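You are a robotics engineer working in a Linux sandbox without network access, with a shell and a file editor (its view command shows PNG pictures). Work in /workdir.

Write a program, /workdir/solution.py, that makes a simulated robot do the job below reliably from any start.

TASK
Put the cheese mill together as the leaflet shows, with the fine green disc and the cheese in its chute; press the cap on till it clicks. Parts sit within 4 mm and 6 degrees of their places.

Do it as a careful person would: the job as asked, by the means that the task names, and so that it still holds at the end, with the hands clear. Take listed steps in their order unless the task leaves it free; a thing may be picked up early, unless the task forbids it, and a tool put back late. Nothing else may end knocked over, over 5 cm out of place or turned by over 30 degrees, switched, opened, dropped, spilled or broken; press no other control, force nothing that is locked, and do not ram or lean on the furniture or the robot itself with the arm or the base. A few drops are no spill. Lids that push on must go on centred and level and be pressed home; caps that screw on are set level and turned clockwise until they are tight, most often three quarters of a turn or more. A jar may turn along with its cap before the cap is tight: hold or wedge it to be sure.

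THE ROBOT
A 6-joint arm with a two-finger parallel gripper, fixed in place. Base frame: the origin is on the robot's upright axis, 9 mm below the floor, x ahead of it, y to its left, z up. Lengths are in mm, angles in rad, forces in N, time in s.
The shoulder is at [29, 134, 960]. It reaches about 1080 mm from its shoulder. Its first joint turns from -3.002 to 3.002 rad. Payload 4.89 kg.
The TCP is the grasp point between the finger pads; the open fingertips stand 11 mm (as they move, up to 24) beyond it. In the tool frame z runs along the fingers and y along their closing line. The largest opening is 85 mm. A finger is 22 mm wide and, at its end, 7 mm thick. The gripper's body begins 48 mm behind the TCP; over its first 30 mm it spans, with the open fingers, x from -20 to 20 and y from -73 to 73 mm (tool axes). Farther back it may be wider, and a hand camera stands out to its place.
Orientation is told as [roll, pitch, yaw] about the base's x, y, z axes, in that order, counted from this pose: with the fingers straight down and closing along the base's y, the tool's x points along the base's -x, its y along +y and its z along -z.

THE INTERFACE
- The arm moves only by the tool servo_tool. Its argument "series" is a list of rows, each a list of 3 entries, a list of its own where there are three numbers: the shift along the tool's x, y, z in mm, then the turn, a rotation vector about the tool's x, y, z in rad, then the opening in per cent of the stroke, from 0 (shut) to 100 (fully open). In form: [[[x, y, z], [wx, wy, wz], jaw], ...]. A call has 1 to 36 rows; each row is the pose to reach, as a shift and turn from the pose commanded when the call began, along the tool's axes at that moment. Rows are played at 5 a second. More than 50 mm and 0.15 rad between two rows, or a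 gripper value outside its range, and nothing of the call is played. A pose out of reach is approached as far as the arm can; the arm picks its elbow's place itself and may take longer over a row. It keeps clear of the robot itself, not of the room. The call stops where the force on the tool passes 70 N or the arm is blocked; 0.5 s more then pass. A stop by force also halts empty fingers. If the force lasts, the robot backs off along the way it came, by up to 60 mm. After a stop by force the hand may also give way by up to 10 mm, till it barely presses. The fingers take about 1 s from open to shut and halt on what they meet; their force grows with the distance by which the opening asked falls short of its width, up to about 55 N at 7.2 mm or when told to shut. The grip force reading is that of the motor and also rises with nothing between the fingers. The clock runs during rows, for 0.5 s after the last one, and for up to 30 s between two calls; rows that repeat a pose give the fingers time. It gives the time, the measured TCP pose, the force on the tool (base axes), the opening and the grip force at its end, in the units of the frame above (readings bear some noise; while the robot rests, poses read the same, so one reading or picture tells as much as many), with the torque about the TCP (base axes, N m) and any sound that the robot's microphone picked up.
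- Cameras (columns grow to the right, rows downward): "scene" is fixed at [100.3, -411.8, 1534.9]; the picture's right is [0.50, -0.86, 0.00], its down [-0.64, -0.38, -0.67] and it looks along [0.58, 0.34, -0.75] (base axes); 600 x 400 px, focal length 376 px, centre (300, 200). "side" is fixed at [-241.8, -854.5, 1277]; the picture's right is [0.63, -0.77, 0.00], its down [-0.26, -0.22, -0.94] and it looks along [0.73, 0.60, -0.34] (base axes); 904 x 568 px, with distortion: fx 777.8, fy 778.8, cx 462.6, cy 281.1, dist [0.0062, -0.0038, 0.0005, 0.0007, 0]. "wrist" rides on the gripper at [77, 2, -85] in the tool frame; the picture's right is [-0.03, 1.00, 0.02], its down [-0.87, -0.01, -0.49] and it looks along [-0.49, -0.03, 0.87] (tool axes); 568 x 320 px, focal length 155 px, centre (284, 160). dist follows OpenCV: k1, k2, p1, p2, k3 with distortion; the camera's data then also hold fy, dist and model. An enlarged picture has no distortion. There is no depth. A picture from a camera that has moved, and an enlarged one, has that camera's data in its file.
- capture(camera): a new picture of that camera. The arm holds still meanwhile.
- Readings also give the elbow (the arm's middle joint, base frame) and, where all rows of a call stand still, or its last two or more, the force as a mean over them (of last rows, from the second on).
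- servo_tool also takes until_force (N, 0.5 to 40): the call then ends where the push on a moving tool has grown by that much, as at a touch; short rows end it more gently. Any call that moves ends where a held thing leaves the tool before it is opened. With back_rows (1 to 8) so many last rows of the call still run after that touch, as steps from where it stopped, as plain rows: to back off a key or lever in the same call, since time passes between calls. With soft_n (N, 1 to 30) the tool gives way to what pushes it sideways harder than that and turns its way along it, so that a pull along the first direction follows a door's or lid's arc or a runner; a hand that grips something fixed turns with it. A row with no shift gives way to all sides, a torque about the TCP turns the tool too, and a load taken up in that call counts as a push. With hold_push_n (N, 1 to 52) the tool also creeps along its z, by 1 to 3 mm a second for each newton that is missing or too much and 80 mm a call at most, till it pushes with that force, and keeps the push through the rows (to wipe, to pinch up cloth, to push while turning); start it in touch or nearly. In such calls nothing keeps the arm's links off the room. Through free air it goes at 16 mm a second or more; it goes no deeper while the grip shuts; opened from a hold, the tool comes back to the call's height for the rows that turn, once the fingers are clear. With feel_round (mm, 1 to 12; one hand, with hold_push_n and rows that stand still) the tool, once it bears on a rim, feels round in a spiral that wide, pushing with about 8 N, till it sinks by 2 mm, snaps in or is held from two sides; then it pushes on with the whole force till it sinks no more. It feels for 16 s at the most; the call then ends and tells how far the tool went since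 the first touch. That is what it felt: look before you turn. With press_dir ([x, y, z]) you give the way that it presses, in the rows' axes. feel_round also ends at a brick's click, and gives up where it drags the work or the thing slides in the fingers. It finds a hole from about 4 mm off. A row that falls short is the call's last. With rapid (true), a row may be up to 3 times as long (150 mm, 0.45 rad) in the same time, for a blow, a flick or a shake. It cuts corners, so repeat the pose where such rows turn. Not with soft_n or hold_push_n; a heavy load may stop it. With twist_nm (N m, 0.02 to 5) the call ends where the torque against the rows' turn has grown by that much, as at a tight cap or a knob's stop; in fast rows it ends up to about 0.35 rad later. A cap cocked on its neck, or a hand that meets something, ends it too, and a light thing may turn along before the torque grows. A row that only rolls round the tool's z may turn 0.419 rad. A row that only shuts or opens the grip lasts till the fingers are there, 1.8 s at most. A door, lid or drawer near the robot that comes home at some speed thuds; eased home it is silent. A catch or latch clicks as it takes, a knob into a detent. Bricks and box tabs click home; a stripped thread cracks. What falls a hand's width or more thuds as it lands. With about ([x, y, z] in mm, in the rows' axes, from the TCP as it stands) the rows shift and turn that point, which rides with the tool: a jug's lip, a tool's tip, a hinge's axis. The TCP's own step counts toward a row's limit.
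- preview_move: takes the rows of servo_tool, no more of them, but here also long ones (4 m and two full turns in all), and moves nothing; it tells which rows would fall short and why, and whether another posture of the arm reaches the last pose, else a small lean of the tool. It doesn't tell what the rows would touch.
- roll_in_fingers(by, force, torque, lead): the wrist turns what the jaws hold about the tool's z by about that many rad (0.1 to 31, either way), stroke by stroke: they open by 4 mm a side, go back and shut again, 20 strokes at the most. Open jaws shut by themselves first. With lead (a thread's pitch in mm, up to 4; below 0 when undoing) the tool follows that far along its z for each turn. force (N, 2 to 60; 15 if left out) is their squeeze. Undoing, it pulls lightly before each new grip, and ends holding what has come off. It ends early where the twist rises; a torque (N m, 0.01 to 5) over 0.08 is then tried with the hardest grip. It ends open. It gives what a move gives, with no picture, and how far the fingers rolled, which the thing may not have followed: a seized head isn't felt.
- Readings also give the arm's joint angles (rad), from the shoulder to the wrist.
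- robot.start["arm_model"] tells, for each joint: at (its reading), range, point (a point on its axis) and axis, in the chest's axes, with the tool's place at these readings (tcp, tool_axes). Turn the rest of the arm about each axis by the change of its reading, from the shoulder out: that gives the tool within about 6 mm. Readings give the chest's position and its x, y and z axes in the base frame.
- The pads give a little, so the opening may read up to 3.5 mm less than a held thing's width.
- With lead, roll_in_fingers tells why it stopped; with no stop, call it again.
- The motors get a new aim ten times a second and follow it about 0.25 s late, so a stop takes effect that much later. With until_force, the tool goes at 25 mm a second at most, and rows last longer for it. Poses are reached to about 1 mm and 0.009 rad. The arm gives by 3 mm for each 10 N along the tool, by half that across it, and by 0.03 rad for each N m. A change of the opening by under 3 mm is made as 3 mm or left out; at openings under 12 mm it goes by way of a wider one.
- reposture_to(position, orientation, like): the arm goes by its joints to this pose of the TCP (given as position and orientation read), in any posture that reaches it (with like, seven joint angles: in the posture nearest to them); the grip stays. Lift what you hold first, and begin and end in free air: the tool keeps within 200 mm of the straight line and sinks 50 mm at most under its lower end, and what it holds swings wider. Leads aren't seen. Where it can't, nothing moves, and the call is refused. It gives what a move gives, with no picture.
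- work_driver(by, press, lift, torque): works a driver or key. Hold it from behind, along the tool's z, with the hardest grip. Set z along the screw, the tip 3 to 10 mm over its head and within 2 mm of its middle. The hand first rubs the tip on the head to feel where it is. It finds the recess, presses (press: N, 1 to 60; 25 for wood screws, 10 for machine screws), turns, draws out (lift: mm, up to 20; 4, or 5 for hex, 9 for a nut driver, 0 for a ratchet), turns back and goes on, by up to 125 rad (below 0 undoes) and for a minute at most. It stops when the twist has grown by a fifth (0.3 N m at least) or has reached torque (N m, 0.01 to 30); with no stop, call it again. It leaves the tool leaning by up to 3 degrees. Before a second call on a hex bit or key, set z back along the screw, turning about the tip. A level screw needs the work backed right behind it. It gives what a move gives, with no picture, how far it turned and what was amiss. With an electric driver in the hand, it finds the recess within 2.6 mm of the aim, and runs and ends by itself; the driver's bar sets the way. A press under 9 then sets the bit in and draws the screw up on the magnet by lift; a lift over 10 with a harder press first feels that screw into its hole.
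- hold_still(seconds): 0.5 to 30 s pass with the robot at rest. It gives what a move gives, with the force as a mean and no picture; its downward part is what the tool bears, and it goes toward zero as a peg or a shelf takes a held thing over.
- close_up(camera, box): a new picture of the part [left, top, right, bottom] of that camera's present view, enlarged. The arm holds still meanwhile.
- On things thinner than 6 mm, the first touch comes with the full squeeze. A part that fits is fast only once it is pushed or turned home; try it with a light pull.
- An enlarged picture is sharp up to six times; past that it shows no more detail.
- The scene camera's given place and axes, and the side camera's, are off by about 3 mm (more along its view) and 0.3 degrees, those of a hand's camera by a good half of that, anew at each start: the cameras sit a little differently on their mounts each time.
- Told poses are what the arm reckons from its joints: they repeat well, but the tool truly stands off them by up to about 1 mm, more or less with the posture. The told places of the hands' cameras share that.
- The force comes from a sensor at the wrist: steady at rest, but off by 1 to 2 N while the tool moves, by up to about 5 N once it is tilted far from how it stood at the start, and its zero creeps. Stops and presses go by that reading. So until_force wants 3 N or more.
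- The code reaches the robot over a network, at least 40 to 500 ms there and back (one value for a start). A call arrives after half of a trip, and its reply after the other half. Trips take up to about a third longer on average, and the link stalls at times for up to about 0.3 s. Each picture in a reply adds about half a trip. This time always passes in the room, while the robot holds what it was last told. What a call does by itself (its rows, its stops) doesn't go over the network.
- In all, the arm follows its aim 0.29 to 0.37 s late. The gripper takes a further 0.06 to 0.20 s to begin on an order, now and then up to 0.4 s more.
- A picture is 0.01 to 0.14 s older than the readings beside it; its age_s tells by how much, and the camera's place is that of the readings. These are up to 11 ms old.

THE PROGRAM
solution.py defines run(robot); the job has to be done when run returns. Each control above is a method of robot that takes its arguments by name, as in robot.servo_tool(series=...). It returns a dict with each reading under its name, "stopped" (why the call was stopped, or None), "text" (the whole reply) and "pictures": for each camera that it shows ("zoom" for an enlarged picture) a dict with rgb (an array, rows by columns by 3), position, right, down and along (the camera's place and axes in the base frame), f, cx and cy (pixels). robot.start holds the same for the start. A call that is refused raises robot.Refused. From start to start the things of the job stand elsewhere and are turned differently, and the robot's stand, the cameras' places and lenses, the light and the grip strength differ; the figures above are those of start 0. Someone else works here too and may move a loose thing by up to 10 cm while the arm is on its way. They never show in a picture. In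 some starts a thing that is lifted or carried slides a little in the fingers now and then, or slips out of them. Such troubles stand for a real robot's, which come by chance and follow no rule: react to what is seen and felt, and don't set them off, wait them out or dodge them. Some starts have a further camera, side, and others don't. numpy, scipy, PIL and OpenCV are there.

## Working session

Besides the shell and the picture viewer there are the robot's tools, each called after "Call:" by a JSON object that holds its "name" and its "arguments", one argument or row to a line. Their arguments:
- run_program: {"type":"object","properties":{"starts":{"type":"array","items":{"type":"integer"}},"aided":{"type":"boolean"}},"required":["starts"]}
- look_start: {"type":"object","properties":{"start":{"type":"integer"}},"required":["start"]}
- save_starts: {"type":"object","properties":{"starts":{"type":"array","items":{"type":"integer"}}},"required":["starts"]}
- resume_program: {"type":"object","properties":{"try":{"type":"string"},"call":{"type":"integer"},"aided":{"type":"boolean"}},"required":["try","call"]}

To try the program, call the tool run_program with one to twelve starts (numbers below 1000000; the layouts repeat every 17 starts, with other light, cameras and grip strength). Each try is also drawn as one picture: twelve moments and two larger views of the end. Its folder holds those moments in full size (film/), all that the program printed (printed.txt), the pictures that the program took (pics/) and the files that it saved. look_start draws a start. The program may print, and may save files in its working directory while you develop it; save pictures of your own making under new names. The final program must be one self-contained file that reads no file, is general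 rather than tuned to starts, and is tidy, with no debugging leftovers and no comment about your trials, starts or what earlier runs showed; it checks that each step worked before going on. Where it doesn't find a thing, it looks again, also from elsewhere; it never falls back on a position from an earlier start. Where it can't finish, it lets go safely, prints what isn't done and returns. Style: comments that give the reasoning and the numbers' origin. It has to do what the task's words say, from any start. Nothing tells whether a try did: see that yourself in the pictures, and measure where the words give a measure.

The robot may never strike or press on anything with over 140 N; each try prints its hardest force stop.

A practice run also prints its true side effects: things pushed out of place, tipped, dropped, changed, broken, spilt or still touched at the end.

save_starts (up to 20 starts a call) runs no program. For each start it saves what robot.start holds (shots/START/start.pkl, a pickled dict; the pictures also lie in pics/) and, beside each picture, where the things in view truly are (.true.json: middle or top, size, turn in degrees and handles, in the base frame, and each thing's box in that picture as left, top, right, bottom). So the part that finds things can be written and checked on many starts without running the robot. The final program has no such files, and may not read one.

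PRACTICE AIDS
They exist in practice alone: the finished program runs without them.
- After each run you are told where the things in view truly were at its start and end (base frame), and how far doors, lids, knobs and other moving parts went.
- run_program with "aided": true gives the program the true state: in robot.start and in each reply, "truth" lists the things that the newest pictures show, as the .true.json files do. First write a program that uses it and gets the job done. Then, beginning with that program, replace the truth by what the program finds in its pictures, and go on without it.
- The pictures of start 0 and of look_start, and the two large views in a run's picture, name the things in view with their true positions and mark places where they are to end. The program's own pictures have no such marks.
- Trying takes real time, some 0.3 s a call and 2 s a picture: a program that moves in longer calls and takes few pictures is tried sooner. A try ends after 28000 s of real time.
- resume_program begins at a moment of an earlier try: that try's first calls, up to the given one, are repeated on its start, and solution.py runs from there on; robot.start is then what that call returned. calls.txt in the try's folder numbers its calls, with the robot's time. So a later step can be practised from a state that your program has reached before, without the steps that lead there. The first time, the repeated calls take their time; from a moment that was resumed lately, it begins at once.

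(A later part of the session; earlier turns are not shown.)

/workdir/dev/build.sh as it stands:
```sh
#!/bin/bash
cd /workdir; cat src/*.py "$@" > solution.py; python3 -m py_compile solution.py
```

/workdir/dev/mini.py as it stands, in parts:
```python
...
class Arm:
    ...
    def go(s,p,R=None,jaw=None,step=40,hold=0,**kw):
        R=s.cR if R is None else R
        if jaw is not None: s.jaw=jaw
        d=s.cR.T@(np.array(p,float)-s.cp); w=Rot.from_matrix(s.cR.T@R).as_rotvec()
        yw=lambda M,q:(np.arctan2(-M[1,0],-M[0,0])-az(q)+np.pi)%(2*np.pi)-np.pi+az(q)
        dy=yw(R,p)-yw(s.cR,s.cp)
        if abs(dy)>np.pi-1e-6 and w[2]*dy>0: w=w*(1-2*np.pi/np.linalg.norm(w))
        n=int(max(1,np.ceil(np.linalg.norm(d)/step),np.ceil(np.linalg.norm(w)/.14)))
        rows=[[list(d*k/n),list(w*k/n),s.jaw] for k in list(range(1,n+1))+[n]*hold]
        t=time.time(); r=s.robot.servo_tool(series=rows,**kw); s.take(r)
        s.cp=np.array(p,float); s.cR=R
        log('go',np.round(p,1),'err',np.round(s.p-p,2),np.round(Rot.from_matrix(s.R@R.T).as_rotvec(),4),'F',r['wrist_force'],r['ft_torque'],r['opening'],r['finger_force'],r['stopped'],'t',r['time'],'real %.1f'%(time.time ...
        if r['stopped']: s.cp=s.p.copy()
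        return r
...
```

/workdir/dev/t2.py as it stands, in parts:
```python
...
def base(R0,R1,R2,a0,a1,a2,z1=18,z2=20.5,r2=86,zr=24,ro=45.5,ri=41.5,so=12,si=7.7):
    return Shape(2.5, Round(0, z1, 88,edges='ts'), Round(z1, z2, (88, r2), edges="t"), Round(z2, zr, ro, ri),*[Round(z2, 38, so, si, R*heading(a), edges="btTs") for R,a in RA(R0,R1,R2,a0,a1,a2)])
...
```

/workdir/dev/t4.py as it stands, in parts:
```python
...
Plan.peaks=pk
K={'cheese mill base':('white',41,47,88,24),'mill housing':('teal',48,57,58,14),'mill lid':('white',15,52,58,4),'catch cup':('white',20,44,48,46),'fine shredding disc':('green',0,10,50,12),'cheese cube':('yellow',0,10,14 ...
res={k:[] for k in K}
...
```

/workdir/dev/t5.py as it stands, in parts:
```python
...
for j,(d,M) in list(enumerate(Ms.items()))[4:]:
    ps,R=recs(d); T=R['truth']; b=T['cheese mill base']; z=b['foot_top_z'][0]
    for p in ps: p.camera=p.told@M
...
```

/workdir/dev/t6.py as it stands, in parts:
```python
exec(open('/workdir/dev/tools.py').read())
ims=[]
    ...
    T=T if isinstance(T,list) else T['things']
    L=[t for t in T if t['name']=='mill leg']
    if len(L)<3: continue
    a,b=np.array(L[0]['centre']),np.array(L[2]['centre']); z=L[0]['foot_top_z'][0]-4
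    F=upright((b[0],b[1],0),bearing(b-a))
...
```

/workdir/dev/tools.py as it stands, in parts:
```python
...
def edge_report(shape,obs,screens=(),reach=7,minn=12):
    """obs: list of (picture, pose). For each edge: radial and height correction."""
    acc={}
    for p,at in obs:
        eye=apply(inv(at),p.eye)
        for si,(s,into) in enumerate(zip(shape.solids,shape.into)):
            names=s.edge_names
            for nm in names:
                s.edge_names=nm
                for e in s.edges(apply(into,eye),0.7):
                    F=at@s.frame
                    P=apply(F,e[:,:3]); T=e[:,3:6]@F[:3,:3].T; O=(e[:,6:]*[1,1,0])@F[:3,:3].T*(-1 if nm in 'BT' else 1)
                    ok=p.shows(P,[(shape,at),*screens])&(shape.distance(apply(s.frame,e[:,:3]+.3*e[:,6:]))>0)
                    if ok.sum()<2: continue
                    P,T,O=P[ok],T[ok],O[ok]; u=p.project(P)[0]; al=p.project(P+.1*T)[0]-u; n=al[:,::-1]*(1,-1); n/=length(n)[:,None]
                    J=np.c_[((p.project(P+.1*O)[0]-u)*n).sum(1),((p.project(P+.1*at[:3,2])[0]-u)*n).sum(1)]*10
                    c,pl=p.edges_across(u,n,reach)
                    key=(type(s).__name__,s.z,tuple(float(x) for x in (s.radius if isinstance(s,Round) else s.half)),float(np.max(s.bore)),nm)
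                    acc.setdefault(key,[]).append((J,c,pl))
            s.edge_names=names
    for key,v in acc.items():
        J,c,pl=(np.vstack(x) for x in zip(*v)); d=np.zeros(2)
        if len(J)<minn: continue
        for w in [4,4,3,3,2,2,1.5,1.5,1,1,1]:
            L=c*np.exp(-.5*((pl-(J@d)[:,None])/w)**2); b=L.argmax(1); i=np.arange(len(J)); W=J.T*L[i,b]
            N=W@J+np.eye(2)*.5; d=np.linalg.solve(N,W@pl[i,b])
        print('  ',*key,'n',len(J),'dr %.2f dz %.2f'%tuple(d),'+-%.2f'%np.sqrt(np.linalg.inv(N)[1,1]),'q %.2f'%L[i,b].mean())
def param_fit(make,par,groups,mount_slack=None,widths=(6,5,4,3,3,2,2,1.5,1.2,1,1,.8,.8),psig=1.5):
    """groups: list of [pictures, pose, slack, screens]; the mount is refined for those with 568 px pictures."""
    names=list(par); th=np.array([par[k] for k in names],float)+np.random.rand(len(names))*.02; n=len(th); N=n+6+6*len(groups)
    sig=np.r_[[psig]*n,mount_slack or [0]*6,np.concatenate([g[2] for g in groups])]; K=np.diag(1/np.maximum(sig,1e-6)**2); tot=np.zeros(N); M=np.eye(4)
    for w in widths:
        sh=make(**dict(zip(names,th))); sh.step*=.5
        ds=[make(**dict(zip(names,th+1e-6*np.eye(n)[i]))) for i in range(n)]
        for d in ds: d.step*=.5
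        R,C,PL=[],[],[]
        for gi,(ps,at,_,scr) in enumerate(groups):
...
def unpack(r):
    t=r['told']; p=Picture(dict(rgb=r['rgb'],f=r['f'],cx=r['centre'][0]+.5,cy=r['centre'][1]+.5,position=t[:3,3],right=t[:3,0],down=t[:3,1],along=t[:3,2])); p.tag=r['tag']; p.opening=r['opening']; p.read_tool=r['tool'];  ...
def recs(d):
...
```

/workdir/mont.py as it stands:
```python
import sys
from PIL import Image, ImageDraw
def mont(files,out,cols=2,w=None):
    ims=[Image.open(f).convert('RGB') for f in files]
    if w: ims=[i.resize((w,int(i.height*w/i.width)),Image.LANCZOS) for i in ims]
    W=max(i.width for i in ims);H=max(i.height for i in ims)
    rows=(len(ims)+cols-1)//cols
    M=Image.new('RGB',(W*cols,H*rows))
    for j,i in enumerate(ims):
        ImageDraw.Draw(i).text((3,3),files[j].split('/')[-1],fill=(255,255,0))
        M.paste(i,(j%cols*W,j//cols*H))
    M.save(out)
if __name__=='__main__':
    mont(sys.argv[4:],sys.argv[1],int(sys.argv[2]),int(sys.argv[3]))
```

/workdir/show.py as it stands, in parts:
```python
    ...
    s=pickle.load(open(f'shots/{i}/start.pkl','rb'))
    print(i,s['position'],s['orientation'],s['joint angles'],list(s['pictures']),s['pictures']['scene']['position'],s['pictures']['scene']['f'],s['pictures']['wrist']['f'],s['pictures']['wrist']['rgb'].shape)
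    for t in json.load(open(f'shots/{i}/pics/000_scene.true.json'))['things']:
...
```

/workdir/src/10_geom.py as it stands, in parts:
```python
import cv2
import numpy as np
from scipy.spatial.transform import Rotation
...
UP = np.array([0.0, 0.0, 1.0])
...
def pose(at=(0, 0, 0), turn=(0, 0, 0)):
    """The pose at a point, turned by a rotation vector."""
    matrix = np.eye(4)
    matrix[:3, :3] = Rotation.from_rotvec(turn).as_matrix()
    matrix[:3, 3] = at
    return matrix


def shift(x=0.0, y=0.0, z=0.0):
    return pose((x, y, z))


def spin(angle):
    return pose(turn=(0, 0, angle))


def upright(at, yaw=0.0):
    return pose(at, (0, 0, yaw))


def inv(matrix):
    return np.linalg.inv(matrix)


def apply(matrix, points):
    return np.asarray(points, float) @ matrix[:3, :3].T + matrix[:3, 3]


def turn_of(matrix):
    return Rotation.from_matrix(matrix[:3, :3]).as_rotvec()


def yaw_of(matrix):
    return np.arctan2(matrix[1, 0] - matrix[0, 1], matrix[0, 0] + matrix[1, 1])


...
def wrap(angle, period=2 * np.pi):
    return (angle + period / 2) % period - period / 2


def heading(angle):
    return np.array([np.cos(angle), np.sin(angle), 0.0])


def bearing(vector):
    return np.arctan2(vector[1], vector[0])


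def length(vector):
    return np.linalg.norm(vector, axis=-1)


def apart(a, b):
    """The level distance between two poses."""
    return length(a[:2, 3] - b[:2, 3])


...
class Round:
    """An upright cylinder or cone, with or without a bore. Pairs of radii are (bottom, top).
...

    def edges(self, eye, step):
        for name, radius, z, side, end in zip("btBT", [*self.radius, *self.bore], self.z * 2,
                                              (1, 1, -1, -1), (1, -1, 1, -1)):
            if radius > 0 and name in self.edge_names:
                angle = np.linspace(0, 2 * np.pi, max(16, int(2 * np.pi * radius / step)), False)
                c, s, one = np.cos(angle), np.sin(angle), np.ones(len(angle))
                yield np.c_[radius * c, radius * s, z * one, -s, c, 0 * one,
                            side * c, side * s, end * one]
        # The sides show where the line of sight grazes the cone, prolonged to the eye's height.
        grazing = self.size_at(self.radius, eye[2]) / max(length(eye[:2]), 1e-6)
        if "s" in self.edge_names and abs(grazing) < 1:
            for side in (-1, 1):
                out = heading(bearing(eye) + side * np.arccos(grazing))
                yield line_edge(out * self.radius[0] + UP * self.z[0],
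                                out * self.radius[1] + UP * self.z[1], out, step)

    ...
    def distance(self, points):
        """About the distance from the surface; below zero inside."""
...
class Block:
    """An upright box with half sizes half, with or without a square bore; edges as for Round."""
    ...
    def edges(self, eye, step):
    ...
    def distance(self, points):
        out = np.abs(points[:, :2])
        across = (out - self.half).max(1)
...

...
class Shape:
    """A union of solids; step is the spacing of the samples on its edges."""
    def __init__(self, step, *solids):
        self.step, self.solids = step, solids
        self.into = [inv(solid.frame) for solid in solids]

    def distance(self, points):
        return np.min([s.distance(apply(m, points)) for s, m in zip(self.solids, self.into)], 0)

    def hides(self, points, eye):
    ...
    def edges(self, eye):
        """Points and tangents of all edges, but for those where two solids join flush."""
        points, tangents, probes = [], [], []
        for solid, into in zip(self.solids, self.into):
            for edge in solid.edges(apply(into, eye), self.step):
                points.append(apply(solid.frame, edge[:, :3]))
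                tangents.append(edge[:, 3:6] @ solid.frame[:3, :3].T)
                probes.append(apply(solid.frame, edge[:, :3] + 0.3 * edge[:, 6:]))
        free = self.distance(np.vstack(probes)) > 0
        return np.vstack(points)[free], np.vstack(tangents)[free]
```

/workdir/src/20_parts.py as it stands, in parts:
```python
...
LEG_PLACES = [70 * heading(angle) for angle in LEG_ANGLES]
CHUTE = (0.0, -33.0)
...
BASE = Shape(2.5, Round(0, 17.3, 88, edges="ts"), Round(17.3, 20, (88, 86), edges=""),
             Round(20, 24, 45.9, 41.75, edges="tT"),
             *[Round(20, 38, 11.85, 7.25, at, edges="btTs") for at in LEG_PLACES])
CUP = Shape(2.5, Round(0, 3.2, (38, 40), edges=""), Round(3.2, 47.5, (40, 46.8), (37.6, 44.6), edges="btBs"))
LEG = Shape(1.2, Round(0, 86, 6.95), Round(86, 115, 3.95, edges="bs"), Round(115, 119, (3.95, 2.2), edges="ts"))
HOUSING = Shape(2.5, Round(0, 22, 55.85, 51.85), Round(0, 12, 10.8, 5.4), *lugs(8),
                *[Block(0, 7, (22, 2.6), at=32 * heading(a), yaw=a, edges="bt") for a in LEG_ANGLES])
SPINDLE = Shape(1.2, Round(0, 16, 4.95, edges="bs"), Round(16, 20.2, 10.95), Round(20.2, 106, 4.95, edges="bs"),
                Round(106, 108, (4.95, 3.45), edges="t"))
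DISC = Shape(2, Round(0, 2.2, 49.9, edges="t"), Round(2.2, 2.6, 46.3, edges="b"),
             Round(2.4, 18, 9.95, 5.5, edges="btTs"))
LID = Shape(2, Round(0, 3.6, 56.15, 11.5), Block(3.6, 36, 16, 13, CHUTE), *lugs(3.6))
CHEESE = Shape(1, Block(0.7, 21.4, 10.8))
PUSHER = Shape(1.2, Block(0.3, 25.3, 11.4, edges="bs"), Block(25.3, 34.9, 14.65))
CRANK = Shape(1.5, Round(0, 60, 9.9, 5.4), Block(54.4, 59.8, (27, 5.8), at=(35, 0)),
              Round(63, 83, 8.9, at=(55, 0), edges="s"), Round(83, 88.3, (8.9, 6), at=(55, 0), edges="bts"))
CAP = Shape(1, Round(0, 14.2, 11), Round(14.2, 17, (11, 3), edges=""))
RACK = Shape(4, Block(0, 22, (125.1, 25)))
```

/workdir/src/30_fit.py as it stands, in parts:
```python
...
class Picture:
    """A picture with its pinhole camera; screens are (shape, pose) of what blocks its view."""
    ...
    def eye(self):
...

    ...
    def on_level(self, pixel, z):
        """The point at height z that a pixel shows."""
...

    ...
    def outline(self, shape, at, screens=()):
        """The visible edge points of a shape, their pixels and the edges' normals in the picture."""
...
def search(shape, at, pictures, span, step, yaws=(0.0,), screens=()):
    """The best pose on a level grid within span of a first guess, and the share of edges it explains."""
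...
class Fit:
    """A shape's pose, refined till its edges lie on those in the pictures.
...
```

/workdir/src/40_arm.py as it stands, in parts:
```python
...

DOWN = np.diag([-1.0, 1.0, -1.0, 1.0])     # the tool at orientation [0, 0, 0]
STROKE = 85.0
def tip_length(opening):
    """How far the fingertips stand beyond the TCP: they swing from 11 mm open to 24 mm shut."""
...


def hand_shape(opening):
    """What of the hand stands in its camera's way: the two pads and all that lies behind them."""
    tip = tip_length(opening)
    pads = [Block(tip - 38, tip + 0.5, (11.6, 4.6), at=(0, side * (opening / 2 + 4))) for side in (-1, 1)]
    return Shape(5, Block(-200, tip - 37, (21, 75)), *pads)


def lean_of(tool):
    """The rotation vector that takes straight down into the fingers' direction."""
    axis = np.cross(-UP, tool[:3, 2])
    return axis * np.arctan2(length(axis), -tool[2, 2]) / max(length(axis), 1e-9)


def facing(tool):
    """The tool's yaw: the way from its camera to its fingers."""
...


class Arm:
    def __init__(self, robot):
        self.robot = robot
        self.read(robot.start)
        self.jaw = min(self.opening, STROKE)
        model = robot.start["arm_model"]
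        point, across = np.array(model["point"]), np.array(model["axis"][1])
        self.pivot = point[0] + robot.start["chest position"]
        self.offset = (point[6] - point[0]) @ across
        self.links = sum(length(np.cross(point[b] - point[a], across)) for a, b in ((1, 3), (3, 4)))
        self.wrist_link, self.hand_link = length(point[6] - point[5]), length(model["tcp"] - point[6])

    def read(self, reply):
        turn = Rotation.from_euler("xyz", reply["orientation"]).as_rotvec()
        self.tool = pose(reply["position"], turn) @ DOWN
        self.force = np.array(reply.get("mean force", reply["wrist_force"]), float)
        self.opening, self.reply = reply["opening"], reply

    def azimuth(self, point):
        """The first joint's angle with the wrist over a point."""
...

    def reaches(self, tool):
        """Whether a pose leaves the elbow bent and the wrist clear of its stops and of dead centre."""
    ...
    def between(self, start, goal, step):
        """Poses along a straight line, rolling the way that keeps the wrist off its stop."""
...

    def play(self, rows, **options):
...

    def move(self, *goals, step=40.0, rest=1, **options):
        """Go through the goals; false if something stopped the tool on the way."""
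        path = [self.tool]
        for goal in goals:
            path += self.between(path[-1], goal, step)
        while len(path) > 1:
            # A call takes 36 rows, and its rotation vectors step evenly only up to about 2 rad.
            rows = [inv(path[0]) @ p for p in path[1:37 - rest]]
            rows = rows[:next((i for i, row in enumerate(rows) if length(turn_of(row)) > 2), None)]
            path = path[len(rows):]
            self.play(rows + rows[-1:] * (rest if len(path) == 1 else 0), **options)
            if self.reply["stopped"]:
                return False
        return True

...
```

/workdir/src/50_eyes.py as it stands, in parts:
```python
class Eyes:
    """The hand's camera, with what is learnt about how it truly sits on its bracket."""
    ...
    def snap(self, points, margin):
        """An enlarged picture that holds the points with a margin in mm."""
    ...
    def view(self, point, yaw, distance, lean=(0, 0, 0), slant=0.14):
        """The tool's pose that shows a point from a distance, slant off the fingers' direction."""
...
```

View /workdir/pics/a.png

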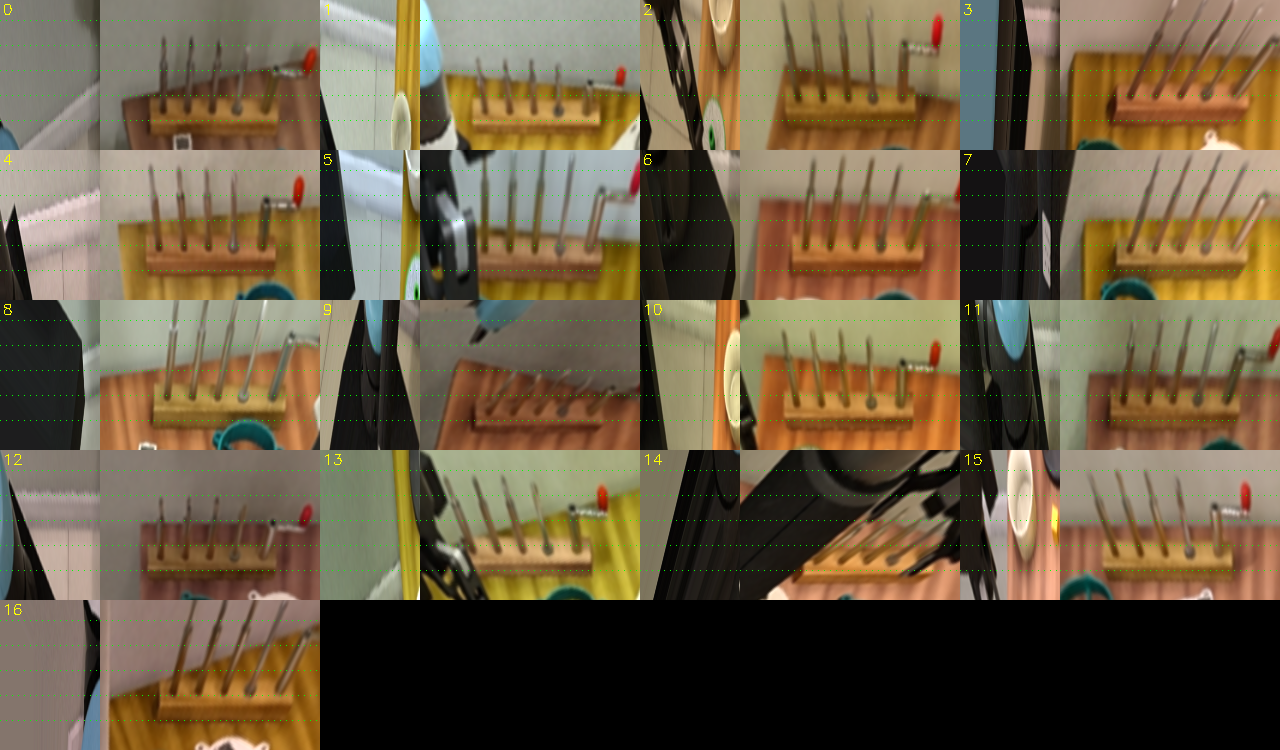

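```bash
cd /workdir && python3 - <<'E'
import re
s=open('src/10_geom.py').read()
s=s.replace("import cv2\n","import copy\n\nimport cv2\n",1)
s=s.rstrip()+'''


def joined(items):
    """One shape, in the base frame, from several (shape, pose)."""
    solids = []
    for shape, at in items:
        for solid in map(copy.copy, shape.solids):
            solid.frame = at @ solid.frame
            solids.append(solid)
    return Shape(2.5, *solids)


'''
s=s.replace('''        self.into = [inv(solid.frame) for solid in solids]
''','''        self.into = [inv(solid.frame) for solid in solids]
        self.points = np.vstack([apply(solid.frame, edge[:, :3]) for solid in solids
                                 for edge in solid.edges(np.array([1e4, 0, 0]), 6, "bts")])
        self.middle = (self.points.min(0) + self.points.max(0)) / 2
''')
s=s.replace("def edges(self, eye, step):","def edges(self, eye, step, names):").replace("name in self.edge_names","name in names").replace('"s" in self.edge_names','"s" in names')
s=s.replace("solid.edges(apply(into, eye), self.step):","solid.edges(apply(into, eye), self.step, solid.edge_names):")
open('src/10_geom.py','w').write(s)
t=open('dev/tools.py').read().replace("s.edges(apply(into,eye),0.7)","s.edges(apply(into,eye),0.7,nm)"); open('dev/tools.py','w').write(t)
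s=open('src/40_arm.py').read()
s=s.replace('''def lean_of(tool):''','''def hand_hull(opening):
    """All of the hand, with room to spare: pads, linkage, body, wrist, camera and the box opposite."""
    tip, half = tip_length(opening), opening / 2
    return Shape(5, Block(tip - 30, tip, (11, half + 8)), Block(tip - 42, tip - 30, (14, half + 20)),
                 Block(-48, tip - 42, (20, min(half + 40, 73))), Block(-78, -48, (20, 73)),
                 Block(-100, -78, (38, 70)), Round(-210, -100, 48), Round(-300, -210, 60),
                 Block(-140, -70, (35, 25), at=(88, 0)), Block(-165, -100, (30, 25), at=(-65, 0)))


def lean_of(tool):''')
s=s[:s.index("    def move(self")]+'''    def move(self, *goals, steps=None, **options):
        """Go through the goals, each at its own mm per row; false if something stopped the tool."""
        path = [self.tool]
        for goal, step in zip(goals, steps or [35] * len(goals)):
            path += self.between(path[-1], goal, step)
        while len(path) > 1:
            # A call takes 36 rows, and its rotation vectors step evenly only up to about 2 rad.
            rows = [inv(path[0]) @ p for p in path[1:35]]
            rows = rows[:next((i for i, row in enumerate(rows) if length(turn_of(row)) > 2), None)]
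            path = path[len(rows):]
            self.play(rows + rows[-1:] * (2 if len(path) == 1 else 0), **options)
            if self.reply["stopped"]:
                return False
        return True

    def settle(self, goal, point):
        """Bring a point of the tool to where the goal has it: one move alone ends up to 1 mm off."""
        for _ in range(4):
            miss = apply(goal, point) - apply(self.tool, point)
            if length(miss[:2]) < 0.35 and abs(miss[2]) < 0.7:
                return
            self.move(shift(*0.8 * miss) @ self.tool)

    def set_jaw(self, opening):
        self.jaw = opening
        self.play([np.eye(4)] * 4)


'''
open('src/40_arm.py','w').write(s)
E
cat > src/45_kit.py <<'E'
# ----------------------------------------------------------------------------------------------
# The kit: how each part is held and where it goes
# ----------------------------------------------------------------------------------------------

class Part:
    """One part of the kit.

    seat is its place in the base's frame and entry the way that it travels while it is mated.
    ways counts the turns about its axis that leave it the same (24 stands for any).
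    pinches are the poses of the fingertips on it, where it is width thick.
    """

    def __init__(self, name, shape, ways, seat=(0, 0, 0), entry=0, width=0, pinches=(), squeeze=8, drop=0):
        self.name, self.shape, self.seat, self.entry = name, shape, shift(*seat), entry
        self.turns = [spin(2 * np.pi * k / ways) for k in range(ways)]
        self.grips = [tips @ shift(z=-tip_length(width)) for tips in pinches]
        self.width, self.squeeze, self.drop = width, squeeze, drop
        self.at, self.fitted = None, False

    @property
    def points(self):
        return apply(self.at, self.shape.points)

    @property
    def middle(self):
        return apply(self.at, self.shape.middle)


def pinches(at, depth, leans, yaw=0.0, slope=0.0):
    """Fingertips that reach depth beyond a point and close along y, turned by yaw, from either side."""
    return [upright(at, yaw) @ pose(turn=(slope, 0, 0)) @ spin(side) @ DOWN @ pose(turn=(0, lean, 0)) @ shift(z=depth)
            for side in (0, np.pi) for lean in leans]


def kit():
    """The parts in the leaflet's order."""
    some = (0, 0.2, -0.2, 0.4, -0.4)
    walls = [p for a in np.radians([29, 151, 270]) for p in pinches(54 * heading(a) + 14 * UP, 9, (0,), a + np.pi / 2)]
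    return [
        Part("base", BASE, 1),
        *[Part("leg", LEG, 24, at + 20 * UP, 18, 14, pinches((0, 0, 76), 12, some)) for at in LEG_PLACES],
        Part("cup", CUP, 24, (0, 0, 20), 4, 3, pinches((0, 44.5, 40), 9, (0,), slope=-0.152)),
        Part("housing", HOUSING, 1, (0, 0, 106), 33, 5, walls),
        Part("spindle", SPINDLE, 24, (0, 0, 102), 16, 10, pinches((0, 0, 76), 14, some)),
        Part("disc", DISC, 24, (0, 0, 122), 88, 20, pinches((0, 0, 12), 5, (0,)), drop=10),
        Part("lid", LID, 1, (0, 0, 128), 82, 32, pinches((*CHUTE, 26), 11, some, np.pi / 2)),
        Part("cheese", CHEESE, 4, (*CHUTE, 124), 40, 22, pinches((0, 0, 17), 5, (0,)), squeeze=2, drop=30),
        Part("pusher", PUSHER, 4, (*CHUTE, 146), 18, 30, pinches((0, 0, 30), 6, (0,))),
        Part("crank", CRANK, 1, (0, 0, 140), 70, 20, pinches((0, 0, 48), 12, some)),
        Part("cap", CAP, 24, (0, 0, 200), 10, 22, pinches((0, 0, 8), 5.5, (0,))),
    ]


E
cat > dev/exp1.py <<'E'
import pickle, time
from PIL import Image
np.set_printoptions(suppress=True, linewidth=200, precision=2)
NAMES=dict(base='cheese mill base',leg='mill leg',cup='catch cup',housing='mill housing',spindle='mill spindle',disc='fine shredding disc',lid='mill lid',cheese='cheese cube',pusher='cheese pusher',crank='mill crank',cap='spindle cap')
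LOG=open('log.txt','w')
def log(*a): print(*a,file=LOG,flush=True)
def six(m): return '%s %s'%(m[:3,3],np.degrees(turn_of(m)).round(1))
def true_pose(name,t):
    at=upright((*t['centre'][:2],t['foot_top_z'][0]),np.radians(t['yaw']))
    if name in('housing','lid'): at=at@shift(0,-12)
    if name=='crank': at=upright(t['centre'],np.radians(t['yaw']))@pose(turn=(0,np.radians(t['tilt']),0))@shift(-27,0,-44)
    return at
N=[0]
def show(tag,p,items,screens=()):
    im=np.clip(p.rgb,0,255).astype(np.uint8).copy()
    for sh,at in items:
        for u in np.rint(p.outline(sh,at,screens)[1]).astype(int): im[u[1],u[0]]=(0,255,0)
    N[0]+=1; Image.fromarray(im).save('v%03d_%s.png'%(N[0],tag))
class Job:
    def __init__(self,robot):
        self.robot=robot; self.arm=Arm(robot); self.eyes=Eyes(robot,self.arm); self.parts=kit(); self.base=self.parts[0]; self.held=None
    def travel(self,goal):
        arm=self.arm; own=hand_hull(arm.opening).points
        if self.held: own=np.vstack([own,apply(self.hold,self.held.shape.points)])
        hang=max(t[2,3]-apply(t,own)[:,2].min() for t in (arm.tool,goal))
        pts=np.vstack([p.points for p in self.parts if p is not self.held]); line=np.linspace(arm.tool[:2,3],goal[:2,3],20)
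        near=length(pts[:,None,:2]-line).min(1)<150
        z=max(pts[near,2].max(initial=self.table+50)+hang+20,arm.tool[2,3],goal[2,3])
        a,b=(shift(z=z-t[2,3])@t for t in (arm.tool,goal))
        if not arm.move(a,b,goal): log('TRAVEL STOP',arm.reply['text']); raise RuntimeError
    def cost(self,tool,hull,pts):
        if not (self.arm.reaches(tool) and self.arm.reaches(shift(z=90)@tool)): return np.inf
        loc=apply(inv(tool),pts); c=0
        for s,m in zip(hull.solids,hull.into): c+=max(0,12-s.distance(apply(m,loc)).min())**2/20
        c+=max(0,apply(inv(self.rack)@tool,hull.points)[:,1].max()-55)**2/100
        return c+10*length(lean_of(tool))**2+0.3*wrap(facing(tool)-self.arm.azimuth(tool[:3,3]))**2
    def seat(self,part):
        by={p.name:p for p in self.parts}; on=dict(spindle='housing',disc='spindle',crank='spindle',cap='spindle',cheese='lid',pusher='lid').get(part.name,'base'); on=by[on]
        mouth=apply(on.at@inv(on.seat)@part.seat,(0,0,part.entry)); s=self.base.at@part.seat
        return upright((*mouth[:2],s[2,3]),yaw_of(on.at if on.name=='lid' else s))
    def do(self,part):
        arm,eyes=self.arm,self.eyes; wide=max(part.width+14,22); hull=hand_hull(wide); pts=np.vstack([p.points for p in self.parts if p is not part])
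        best=None
        for g in part.grips:
            cs=[min((self.cost(at@t@g,hull,pts[length(pts-at[:3,3])<260]),i) for i,t in enumerate(part.turns)) for at in (part.at,self.seat(part))]
            if best is None or cs[0][0]+cs[1][0]<best[0]: best=(cs[0][0]+cs[1][0],g,cs)
        _,g,cs=best; log('=====',part.name,'t',arm.reply['time'],cs,'lean',lean_of(g))
        part.at=part.at@part.turns[cs[0][1]]; turn=part.turns[cs[1][1]]
        tool=part.at@g; way=UP-tool[:3,1]*tool[2,1]; rise=part.points[:,2].max()-apply(tool,(0,0,24))[2]+15
        arm.jaw=70; self.travel(shift(*way*rise)@tool)
        others=[(p.shape,p.at) for p in self.parts if p is not part and apart(p.at,part.at)<200]
        if part.name in('leg','spindle','crank'): others.append((RACK,self.rack))
        p=eyes.snap(part.points,15); rnd=len(part.turns)==24
        at,sc=search(part.shape,part.at,[p],6,1,screens=others)
        tl=.04 if part.name=='crank' else .003
        f=Fit(part.shape,at,[p],[2,2,.4,tl,tl,0 if rnd else .05],screens=others); show(part.name+'_pre',p,[(part.shape,f.at)],others)
        log('pre',six(inv(part.at)@f.at),'%.2f %.2f'%(sc,f.score))
        if f.score<.35:
            ts=[t for t in self.robot.capture(camera='wrist')['truth'] if t['name']==NAMES[part.name]]; log('MOVED?',part.at[:3,3],ts)
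            new=min((true_pose(part.name,t) for t in ts),key=lambda m:apart(m,part.at))
            if apart(new,part.at)>3: part.at=new; return self.do(part)
        part.at=f.at; tool=part.at@g; arm.jaw=wide
        arm.move(shift(*way*rise)@tool)
        ok=arm.move(tool,steps=[4],until_force=8)
        if not ok: log('DESCENT STOP',arm.reply['text']); raise RuntimeError
        arm.settle(tool,(0,0,15)); arm.set_jaw(max(part.width-part.squeeze,0))
        log('grip',arm.opening,arm.reply['finger_force'],arm.force,six(inv(tool)@arm.tool))
        self.held,self.hold=part,inv(arm.tool)@part.at
        ok=arm.move(shift(z=45)@arm.tool,steps=[6]); log('lift',ok,arm.opening,arm.force)
        if not ok: log(arm.reply['text']); raise RuntimeError
        def inhand(tag):
            p=eyes.snap(apply(arm.tool@self.hold,part.shape.points),8)
            f=Fit(part.shape,p.tool@self.hold,[p],[3,.6,3,.015,.08,.02],frame=p.tool@shift(z=12),widths=(8,6,4,2,1.2,.8)); a=inv(p.tool)@f.at
            log(tag,'loose',six(a@inv(self.hold)),'%.2f'%f.score,f.count,f.spread*[1,1,1,57,57,57],'open',arm.opening)
            f2=Fit(part.shape,p.tool@self.hold,[p],[1,.6,.3,.01,.02,.02],frame=p.tool@shift(z=12)); b=inv(p.tool)@f2.at
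            log(tag,'tight',six(b@inv(self.hold)),'%.2f'%f2.score)
            self.hold=b if f2.score>f.score-.05 else a; show(part.name+'_'+tag,p,[(part.shape,p.tool@self.hold)])
        inhand('hand1')
        goal=lambda h: shift(z=h)@self.seat(part)@turn@inv(self.hold)
        self.travel(goal(part.entry+15)); inhand('hand2')
        done=[p for p in self.parts if p.fitted]; mill=joined([(p.shape,p.at) for p in done]); p=eyes.snap(mill.points,5); scr=[(part.shape,p.tool@self.hold)]
        f=Fit(mill,np.eye(4),[p],[2,2,.3,0,0,.02],frame=self.base.at,screens=scr); show(part.name+'_mill',p,[(mill,f.at)],scr)
        log('mill',six(inv(self.base.at)@f.at@self.base.at),'%.2f'%f.score,f.count)
        for q in done: q.at=f.at@q.at
        arm.move(goal(part.entry+3)); arm.settle(goal(part.entry+3),self.hold[:3,3])
        rel=lambda: inv(self.seat(part)@turn)@arm.tool@self.hold
        def rep(tag): log(tag,six(rel()),arm.force,arm.reply['ft_torque'],arm.opening,'|',arm.reply['stopped'],'|',[l for l in arm.reply['text'].split('\n') if l.split(':')[0] not in('time','position','orientation','wrist_force','ft_torque','opening','finger_force','joint angles','elbow','chest position','chest axes','mean force')])
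        def sink():
            h=rel()[2,3]; end=part.drop or -3; hs=[x for x in ((part.entry-5,1),(end+7,3),(end,1)) if end<=x[0]<h]
            if len(hs)==3 and hs[1][0]>hs[0][0]: hs=hs[2:]
            if hs: arm.move(*[shift(z=x-h)@arm.tool for x,_ in hs],steps=[s for _,s in hs],until_force=5); rep('sink')
        rep('over'); sink()
        for k in range(3):
            if rel()[2,3]<part.drop+2 or (part.name=='cap' and rel()[2,3]<7): break
            p=eyes.snap(apply(arm.tool@self.hold,part.shape.points[part.shape.points[:,2]<10]),12); show(part.name+'_stuck',p,[(part.shape,p.tool@self.hold)])
            arm.play([np.eye(4)]*2,hold_push_n=8,feel_round=3,press_dir=(-arm.tool[2,:3]).tolist()); rep('feel'); sink()
        if part.name=='cap':
            arm.move(shift(z=-20)@arm.tool,steps=[.7],until_force=40); rep('press')
            arm.move(shift(z=arm.force[2]*.28)@arm.tool); rep('ease')
        elif arm.force[2]>4: arm.move(shift(z=(arm.force[2]-2)*.3)@arm.tool); rep('ease')
        arm.set_jaw(wide); rep('open'); self.held=None; part.at=self.seat(part)@turn; part.fitted=True
        way=UP-arm.tool[:3,1]*arm.tool[2,1]
        arm.move(shift(*way*25)@arm.tool,shift(*way*25+UP*60)@arm.tool,steps=[8,20]); arm.jaw=70
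        ps=[]; az=arm.azimuth(part.middle)
        for y,l in((-.7,.3),(.7,.3)):
            self.travel(eyes.view(part.middle,az+y,260,-l*heading(az+y+np.pi/2))); ps.append(eyes.snap(part.points,15))
        scr=[(q.shape,q.at) for q in done]
        f=Fit(part.shape,part.at,ps,[2,2,2,.03,.03,0 if rnd else .05],screens=scr,widths=(8,6,4,2,1.2,.8)); show(part.name+'_end',ps[0],[(part.shape,f.at)],scr)
        log('end',six(inv(part.at)@f.at),'%.2f'%f.score,f.count); part.at=f.at
def run(robot):
    job=Job(robot); arm,eyes=job.arm,job.eyes
    sc=Picture(robot.start['pictures']['scene']); c=sc.on_level(sc.centre,750); T=list(robot.start['truth'])
    arm.move(shift(z=1090-arm.tool[2,3])@arm.tool,upright((c[0],c[1],1100),arm.azimuth(c))@DOWN)
    for cam in('scene','wrist'): T+=[t for t in robot.capture(camera=cam)['truth'] if all(t['centre']!=u['centre'] for u in T)]
    L=sorted([t for t in T if t['name']=='mill leg'],key=lambda t:-length(np.subtract(t['centre'],[u for u in T if u['name']=='mill spindle'][0]['centre'])))
    job.table=[t for t in T if t['name']==NAMES['base']][0]['foot_top_z'][0]
    job.rack=upright((*L[2]['centre'][:2],job.table),bearing(np.subtract(L[2]['centre'],L[0]['centre'])))@shift(4)
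    for p in job.parts: p.at=true_pose(p.name,L.pop(0) if p.name=='leg' else [t for t in T if t['name']==NAMES[p.name]][-1])
    b=job.base.middle; az=arm.azimuth(b); ps=[]
    for y,l,d in [(0,0,400),(-1.5,0,230),(-1.5,.45,230),(0,.5,230),(0,0,230),(0,-.25,230),(1.5,0,230),(1.5,.45,230),(1.5,-.4,230)]:
        arm.move(eyes.view(b,az+y,d,-l*heading(az+y+np.pi/2))); ps.append(eyes.snap(job.base.points,12))
    f=Fit(BASE,job.base.at,ps,[5,5,5,.003,.003,.05],mount_slack=[2,2,5,.004,.004,.004],widths=(8,6,4,3,2,1.2,.8,.8)); eyes.correction=f.mount
    log('cal',six(inv(job.base.at)@f.at),six(f.mount),f.score); dz=f.at[2,3]-job.table
    for p in job.parts: p.at=shift(z=dz)@p.at
    job.base.at=upright(f.at[:3,3],yaw_of(f.at)); job.base.fitted=True
    try:
        for p in job.parts[1:]: job.do(p)
    except RuntimeError:
        log('ABORT',p.name); robot.hold_still(seconds=2); log([t for t in robot.capture(camera='wrist')['truth'] if t['name']==NAMES[p.name]])
E
dev/build.sh dev/exp1.py
```

```text
(no output)
```

Call:
{"name": "run_program", "arguments": {
  "starts": [0],
  "aided": true
}}

```text
start 0: the program ran to its end; ended at 53 s after 31 calls; force stops 0; side effects: none; picture: runs/006_start0/film.png
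truly, at the start (base frame, mm): cheese mill base middle [682.0, -121.0, 768.0], turned -119.0 degrees; mill leg middle [783.0, 249.0, 812.0], turned 174.0 degrees; mill leg middle [817.0, 215.0, 812.0], turned -95.0 degrees; mill leg middle [850.0, 181.0, 812.0], turned 127.0 degrees; catch cup middle [499.0, -175.0, 773.0], turned -124.0 degrees; mill housing middle [830.0, -3.0, 760.0], turned 68.0 degrees; mill spindle middle [884.0, 146.0, 809.0], turned 166.0 degrees; fine shredding disc middle [430.0, -290.0, 758.0], turned -105.0 degrees; mill lid middle [722.0, 132.0, 767.0], turned 138.0 degrees; cheese cube middle [642.0, -426.0, 760.0], turned 2.0 degrees; cheese pusher middle [886.0, -197.0, 767.0], turned -167.0 degrees; mill crank middle [943.0, 86.0, 814.0], turned -46.0 degrees; spindle cap middle [659.0, -476.0, 757.0], turned 63.0 degrees
truly, at the end (base frame, mm): cheese mill base middle [682.0, -121.0, 768.0], turned -119.0 degrees; mill leg middle [746.0, -128.0, 828.0], turned 163.0 degrees; mill leg middle [817.0, 215.0, 812.0], turned -95.0 degrees; mill leg middle [850.0, 181.0, 812.0], turned 127.0 degrees; catch cup middle [499.0, -175.0, 773.0], turned -124.0 degrees; mill housing middle [830.0, -3.0, 760.0], turned 68.0 degrees; mill spindle middle [884.0, 146.0, 809.0], turned 166.0 degrees; fine shredding disc middle [430.0, -290.0, 758.0], turned -105.0 degrees; mill lid middle [722.0, 132.0, 767.0], turned 138.0 degrees; cheese cube middle [642.0, -426.0, 760.0], turned 2.0 degrees; cheese pusher middle [886.0, -197.0, 767.0], turned -167.0 degrees; mill crank middle [943.0, 86.0, 814.0], turned -46.0 degrees; spindle cap middle [659.0, -476.0, 757.0], turned 63.0 degrees; coarse shredding disc middle [659.0, -285.0, 758.0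], turned -132.0 degrees; cheese mill leaflet middle [962.0, -361.0, 890.0], turned -123.0 degrees; parts block middle [853.0, 178.0, 775.0], turned -46.0 degrees
```

```bash
cd /workdir && cat runs/006_start0/log.txt | cut -c1-400; python3 mont.py pics/a.png 3 500 runs/006_start0/v*.png
```

```text
cal [-0.64 -0.2  -0.39] [-0.   0.1 -0.4] [ 0.04  1.43 -3.7 ] [ 0.   0.1 -0. ] 0.9445923162684531
===== leg t 29.4 [(np.float64(1.5609244395992203), 12), (np.float64(0.40293248662007347), 6)] lean [ 0.  -0.2  0. ]
pre [-0.16  0.63  0.02] [ 0. -0. -0.] 0.60 0.82
grip 14.1 54.7 [-0.2  -0.32  0.35] [-0.1  -0.08 -0.13] [-0.1 -0.2  0.2]
lift True 14.1 [ 0.11 -0.74 -0.8 ]
hand1 loose [ 1.65 -0.18 -1.49] [-0.1 -1.9  0. ] 0.78 113 [1.69 0.16 1.75 0.26 1.66 1.11] open 14.1
hand1 tight [ 0.06 -0.25 -0.06] [-0.1 -1.   0.1] 0.78
TRAVEL STOP time: 50.0
position: [741.4, -153.9, 930.7]
orientation: [0.003, -0.187, -0.518]
wrist_force: [-0.2, -0.5, -0.6]
ft_torque: [0.06, -0.05, 0.02]
opening: 5.9
finger_force: 0.1
joint angles: [-0.408, 0.485, 0.0, 1.58, 2.25, 1.587, 0.108]
elbow: [245.0, -73.0, 1336.1]
joints allow a turn about the tool's z of: [2.967, -3.142]
chest position: [0.0, 0.1, 960.0]
chest axes: [[1.0, -0.0001, 0.0], [0.0001, 1.0, 0.0], [0.0, 0.0, 1.0]]
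heard: thud
stopped in row 17: the held thing left the tool; the commanded pose is now the measured one
ABORT leg
[{'name': 'mill leg', 'centre': [746.0, -128.0, 828.0], 'size': [14.0, 14.0, 119.0], 'yaw': 163.0, 'tilt': 0, 'foot_top_z': [769.0, 888.0]}, {'name': 'mill leg', 'centre': [817.0, 215.0, 812.0], 'size': [14.0, 14.0, 119.0], 'yaw': -95.0, 'tilt': 0, 'foot_top_z': [753.0, 872.0]}, {'name': 'mill leg', 'centre': [850.0, 181.0, 812.0], 'size': [14.0, 14.0, 119.0], 'yaw': 127.0, 'tilt': 0, 'foot_top_z'
```

View /workdir/pics/a.png

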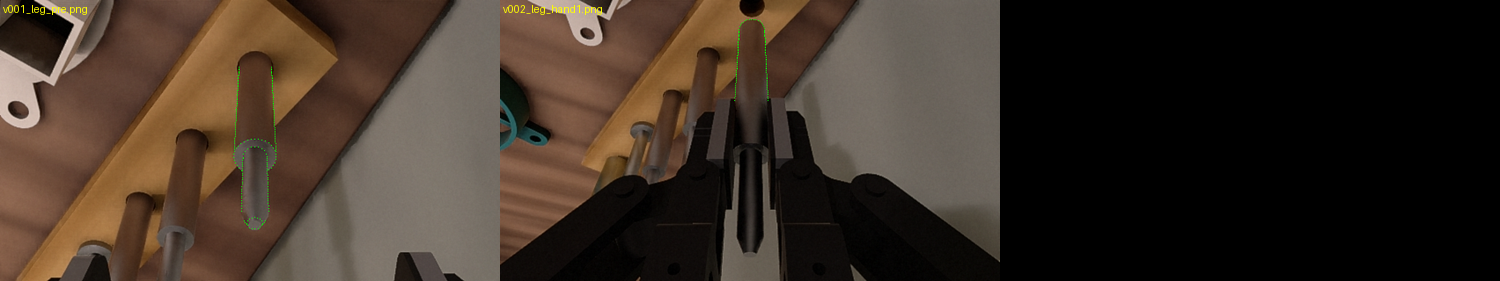

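```bash
cd /workdir && python3 - <<'E'
s=open('src/40_arm.py').read()
a=s.index("def hand_shape"); b=s.index("def hand_hull")
s=s[:a]+'''def hand_shape(opening):
    """What of the hand stands in its camera's way: the pads, their linkages and the palm."""
    tip, gap = tip_length(opening), min(opening / 2, 8)
    pads = [Block(tip - 38, tip + 0.5, (11.6, 4.6), at=(0, side * (opening / 2 + 4))) for side in (-1, 1)]
    links = [Block(-60, tip - 37, (21, 35), at=(0, side * (gap + 35))) for side in (-1, 1)]
    return Shape(5, Block(-200, -52, (21, 75)), *pads, *links)


'''+s[b:]
open('src/40_arm.py','w').write(s)
s=open('dev/exp1.py').read()
a=s.index("    try:\n        for p in job.parts[1:]")
s=s[:a]+'''    for p in job.parts[1:]:
        for k in range(3):
            try: job.do(p); break
            except RuntimeError:
                log('ABORT',p.name); robot.hold_still(seconds=3)
                if job.held and arm.opening>p.width-3: return
                job.held=None; arm.jaw=70; arm.move(shift(z=1050-arm.tool[2,3])@arm.tool)
                ts=[t for t in robot.capture(camera='wrist')['truth'] if t['name']==NAMES[p.name] and all(q is p or q.name!=p.name or length(q.middle-t['centre'])>8 for q in job.parts)]; log(ts)
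                if not ts or ts[0]['tilt']>5: return
                p.at=true_pose(p.name,ts[0])
'''
s=s.replace("log('TRAVEL STOP',arm.reply['text'])","log('TRAVEL STOP',arm.reply['time'],arm.tool[:3,3],'from',a[:3,3],'to',goal[:3,3],arm.force,arm.reply['stopped'],[k for k in arm.reply if 'hear' in k or 'sound' in k])")
open('dev/exp1.py','w').write(s)
E
dev/build.sh dev/exp1.py
```

```text
(no output)
```

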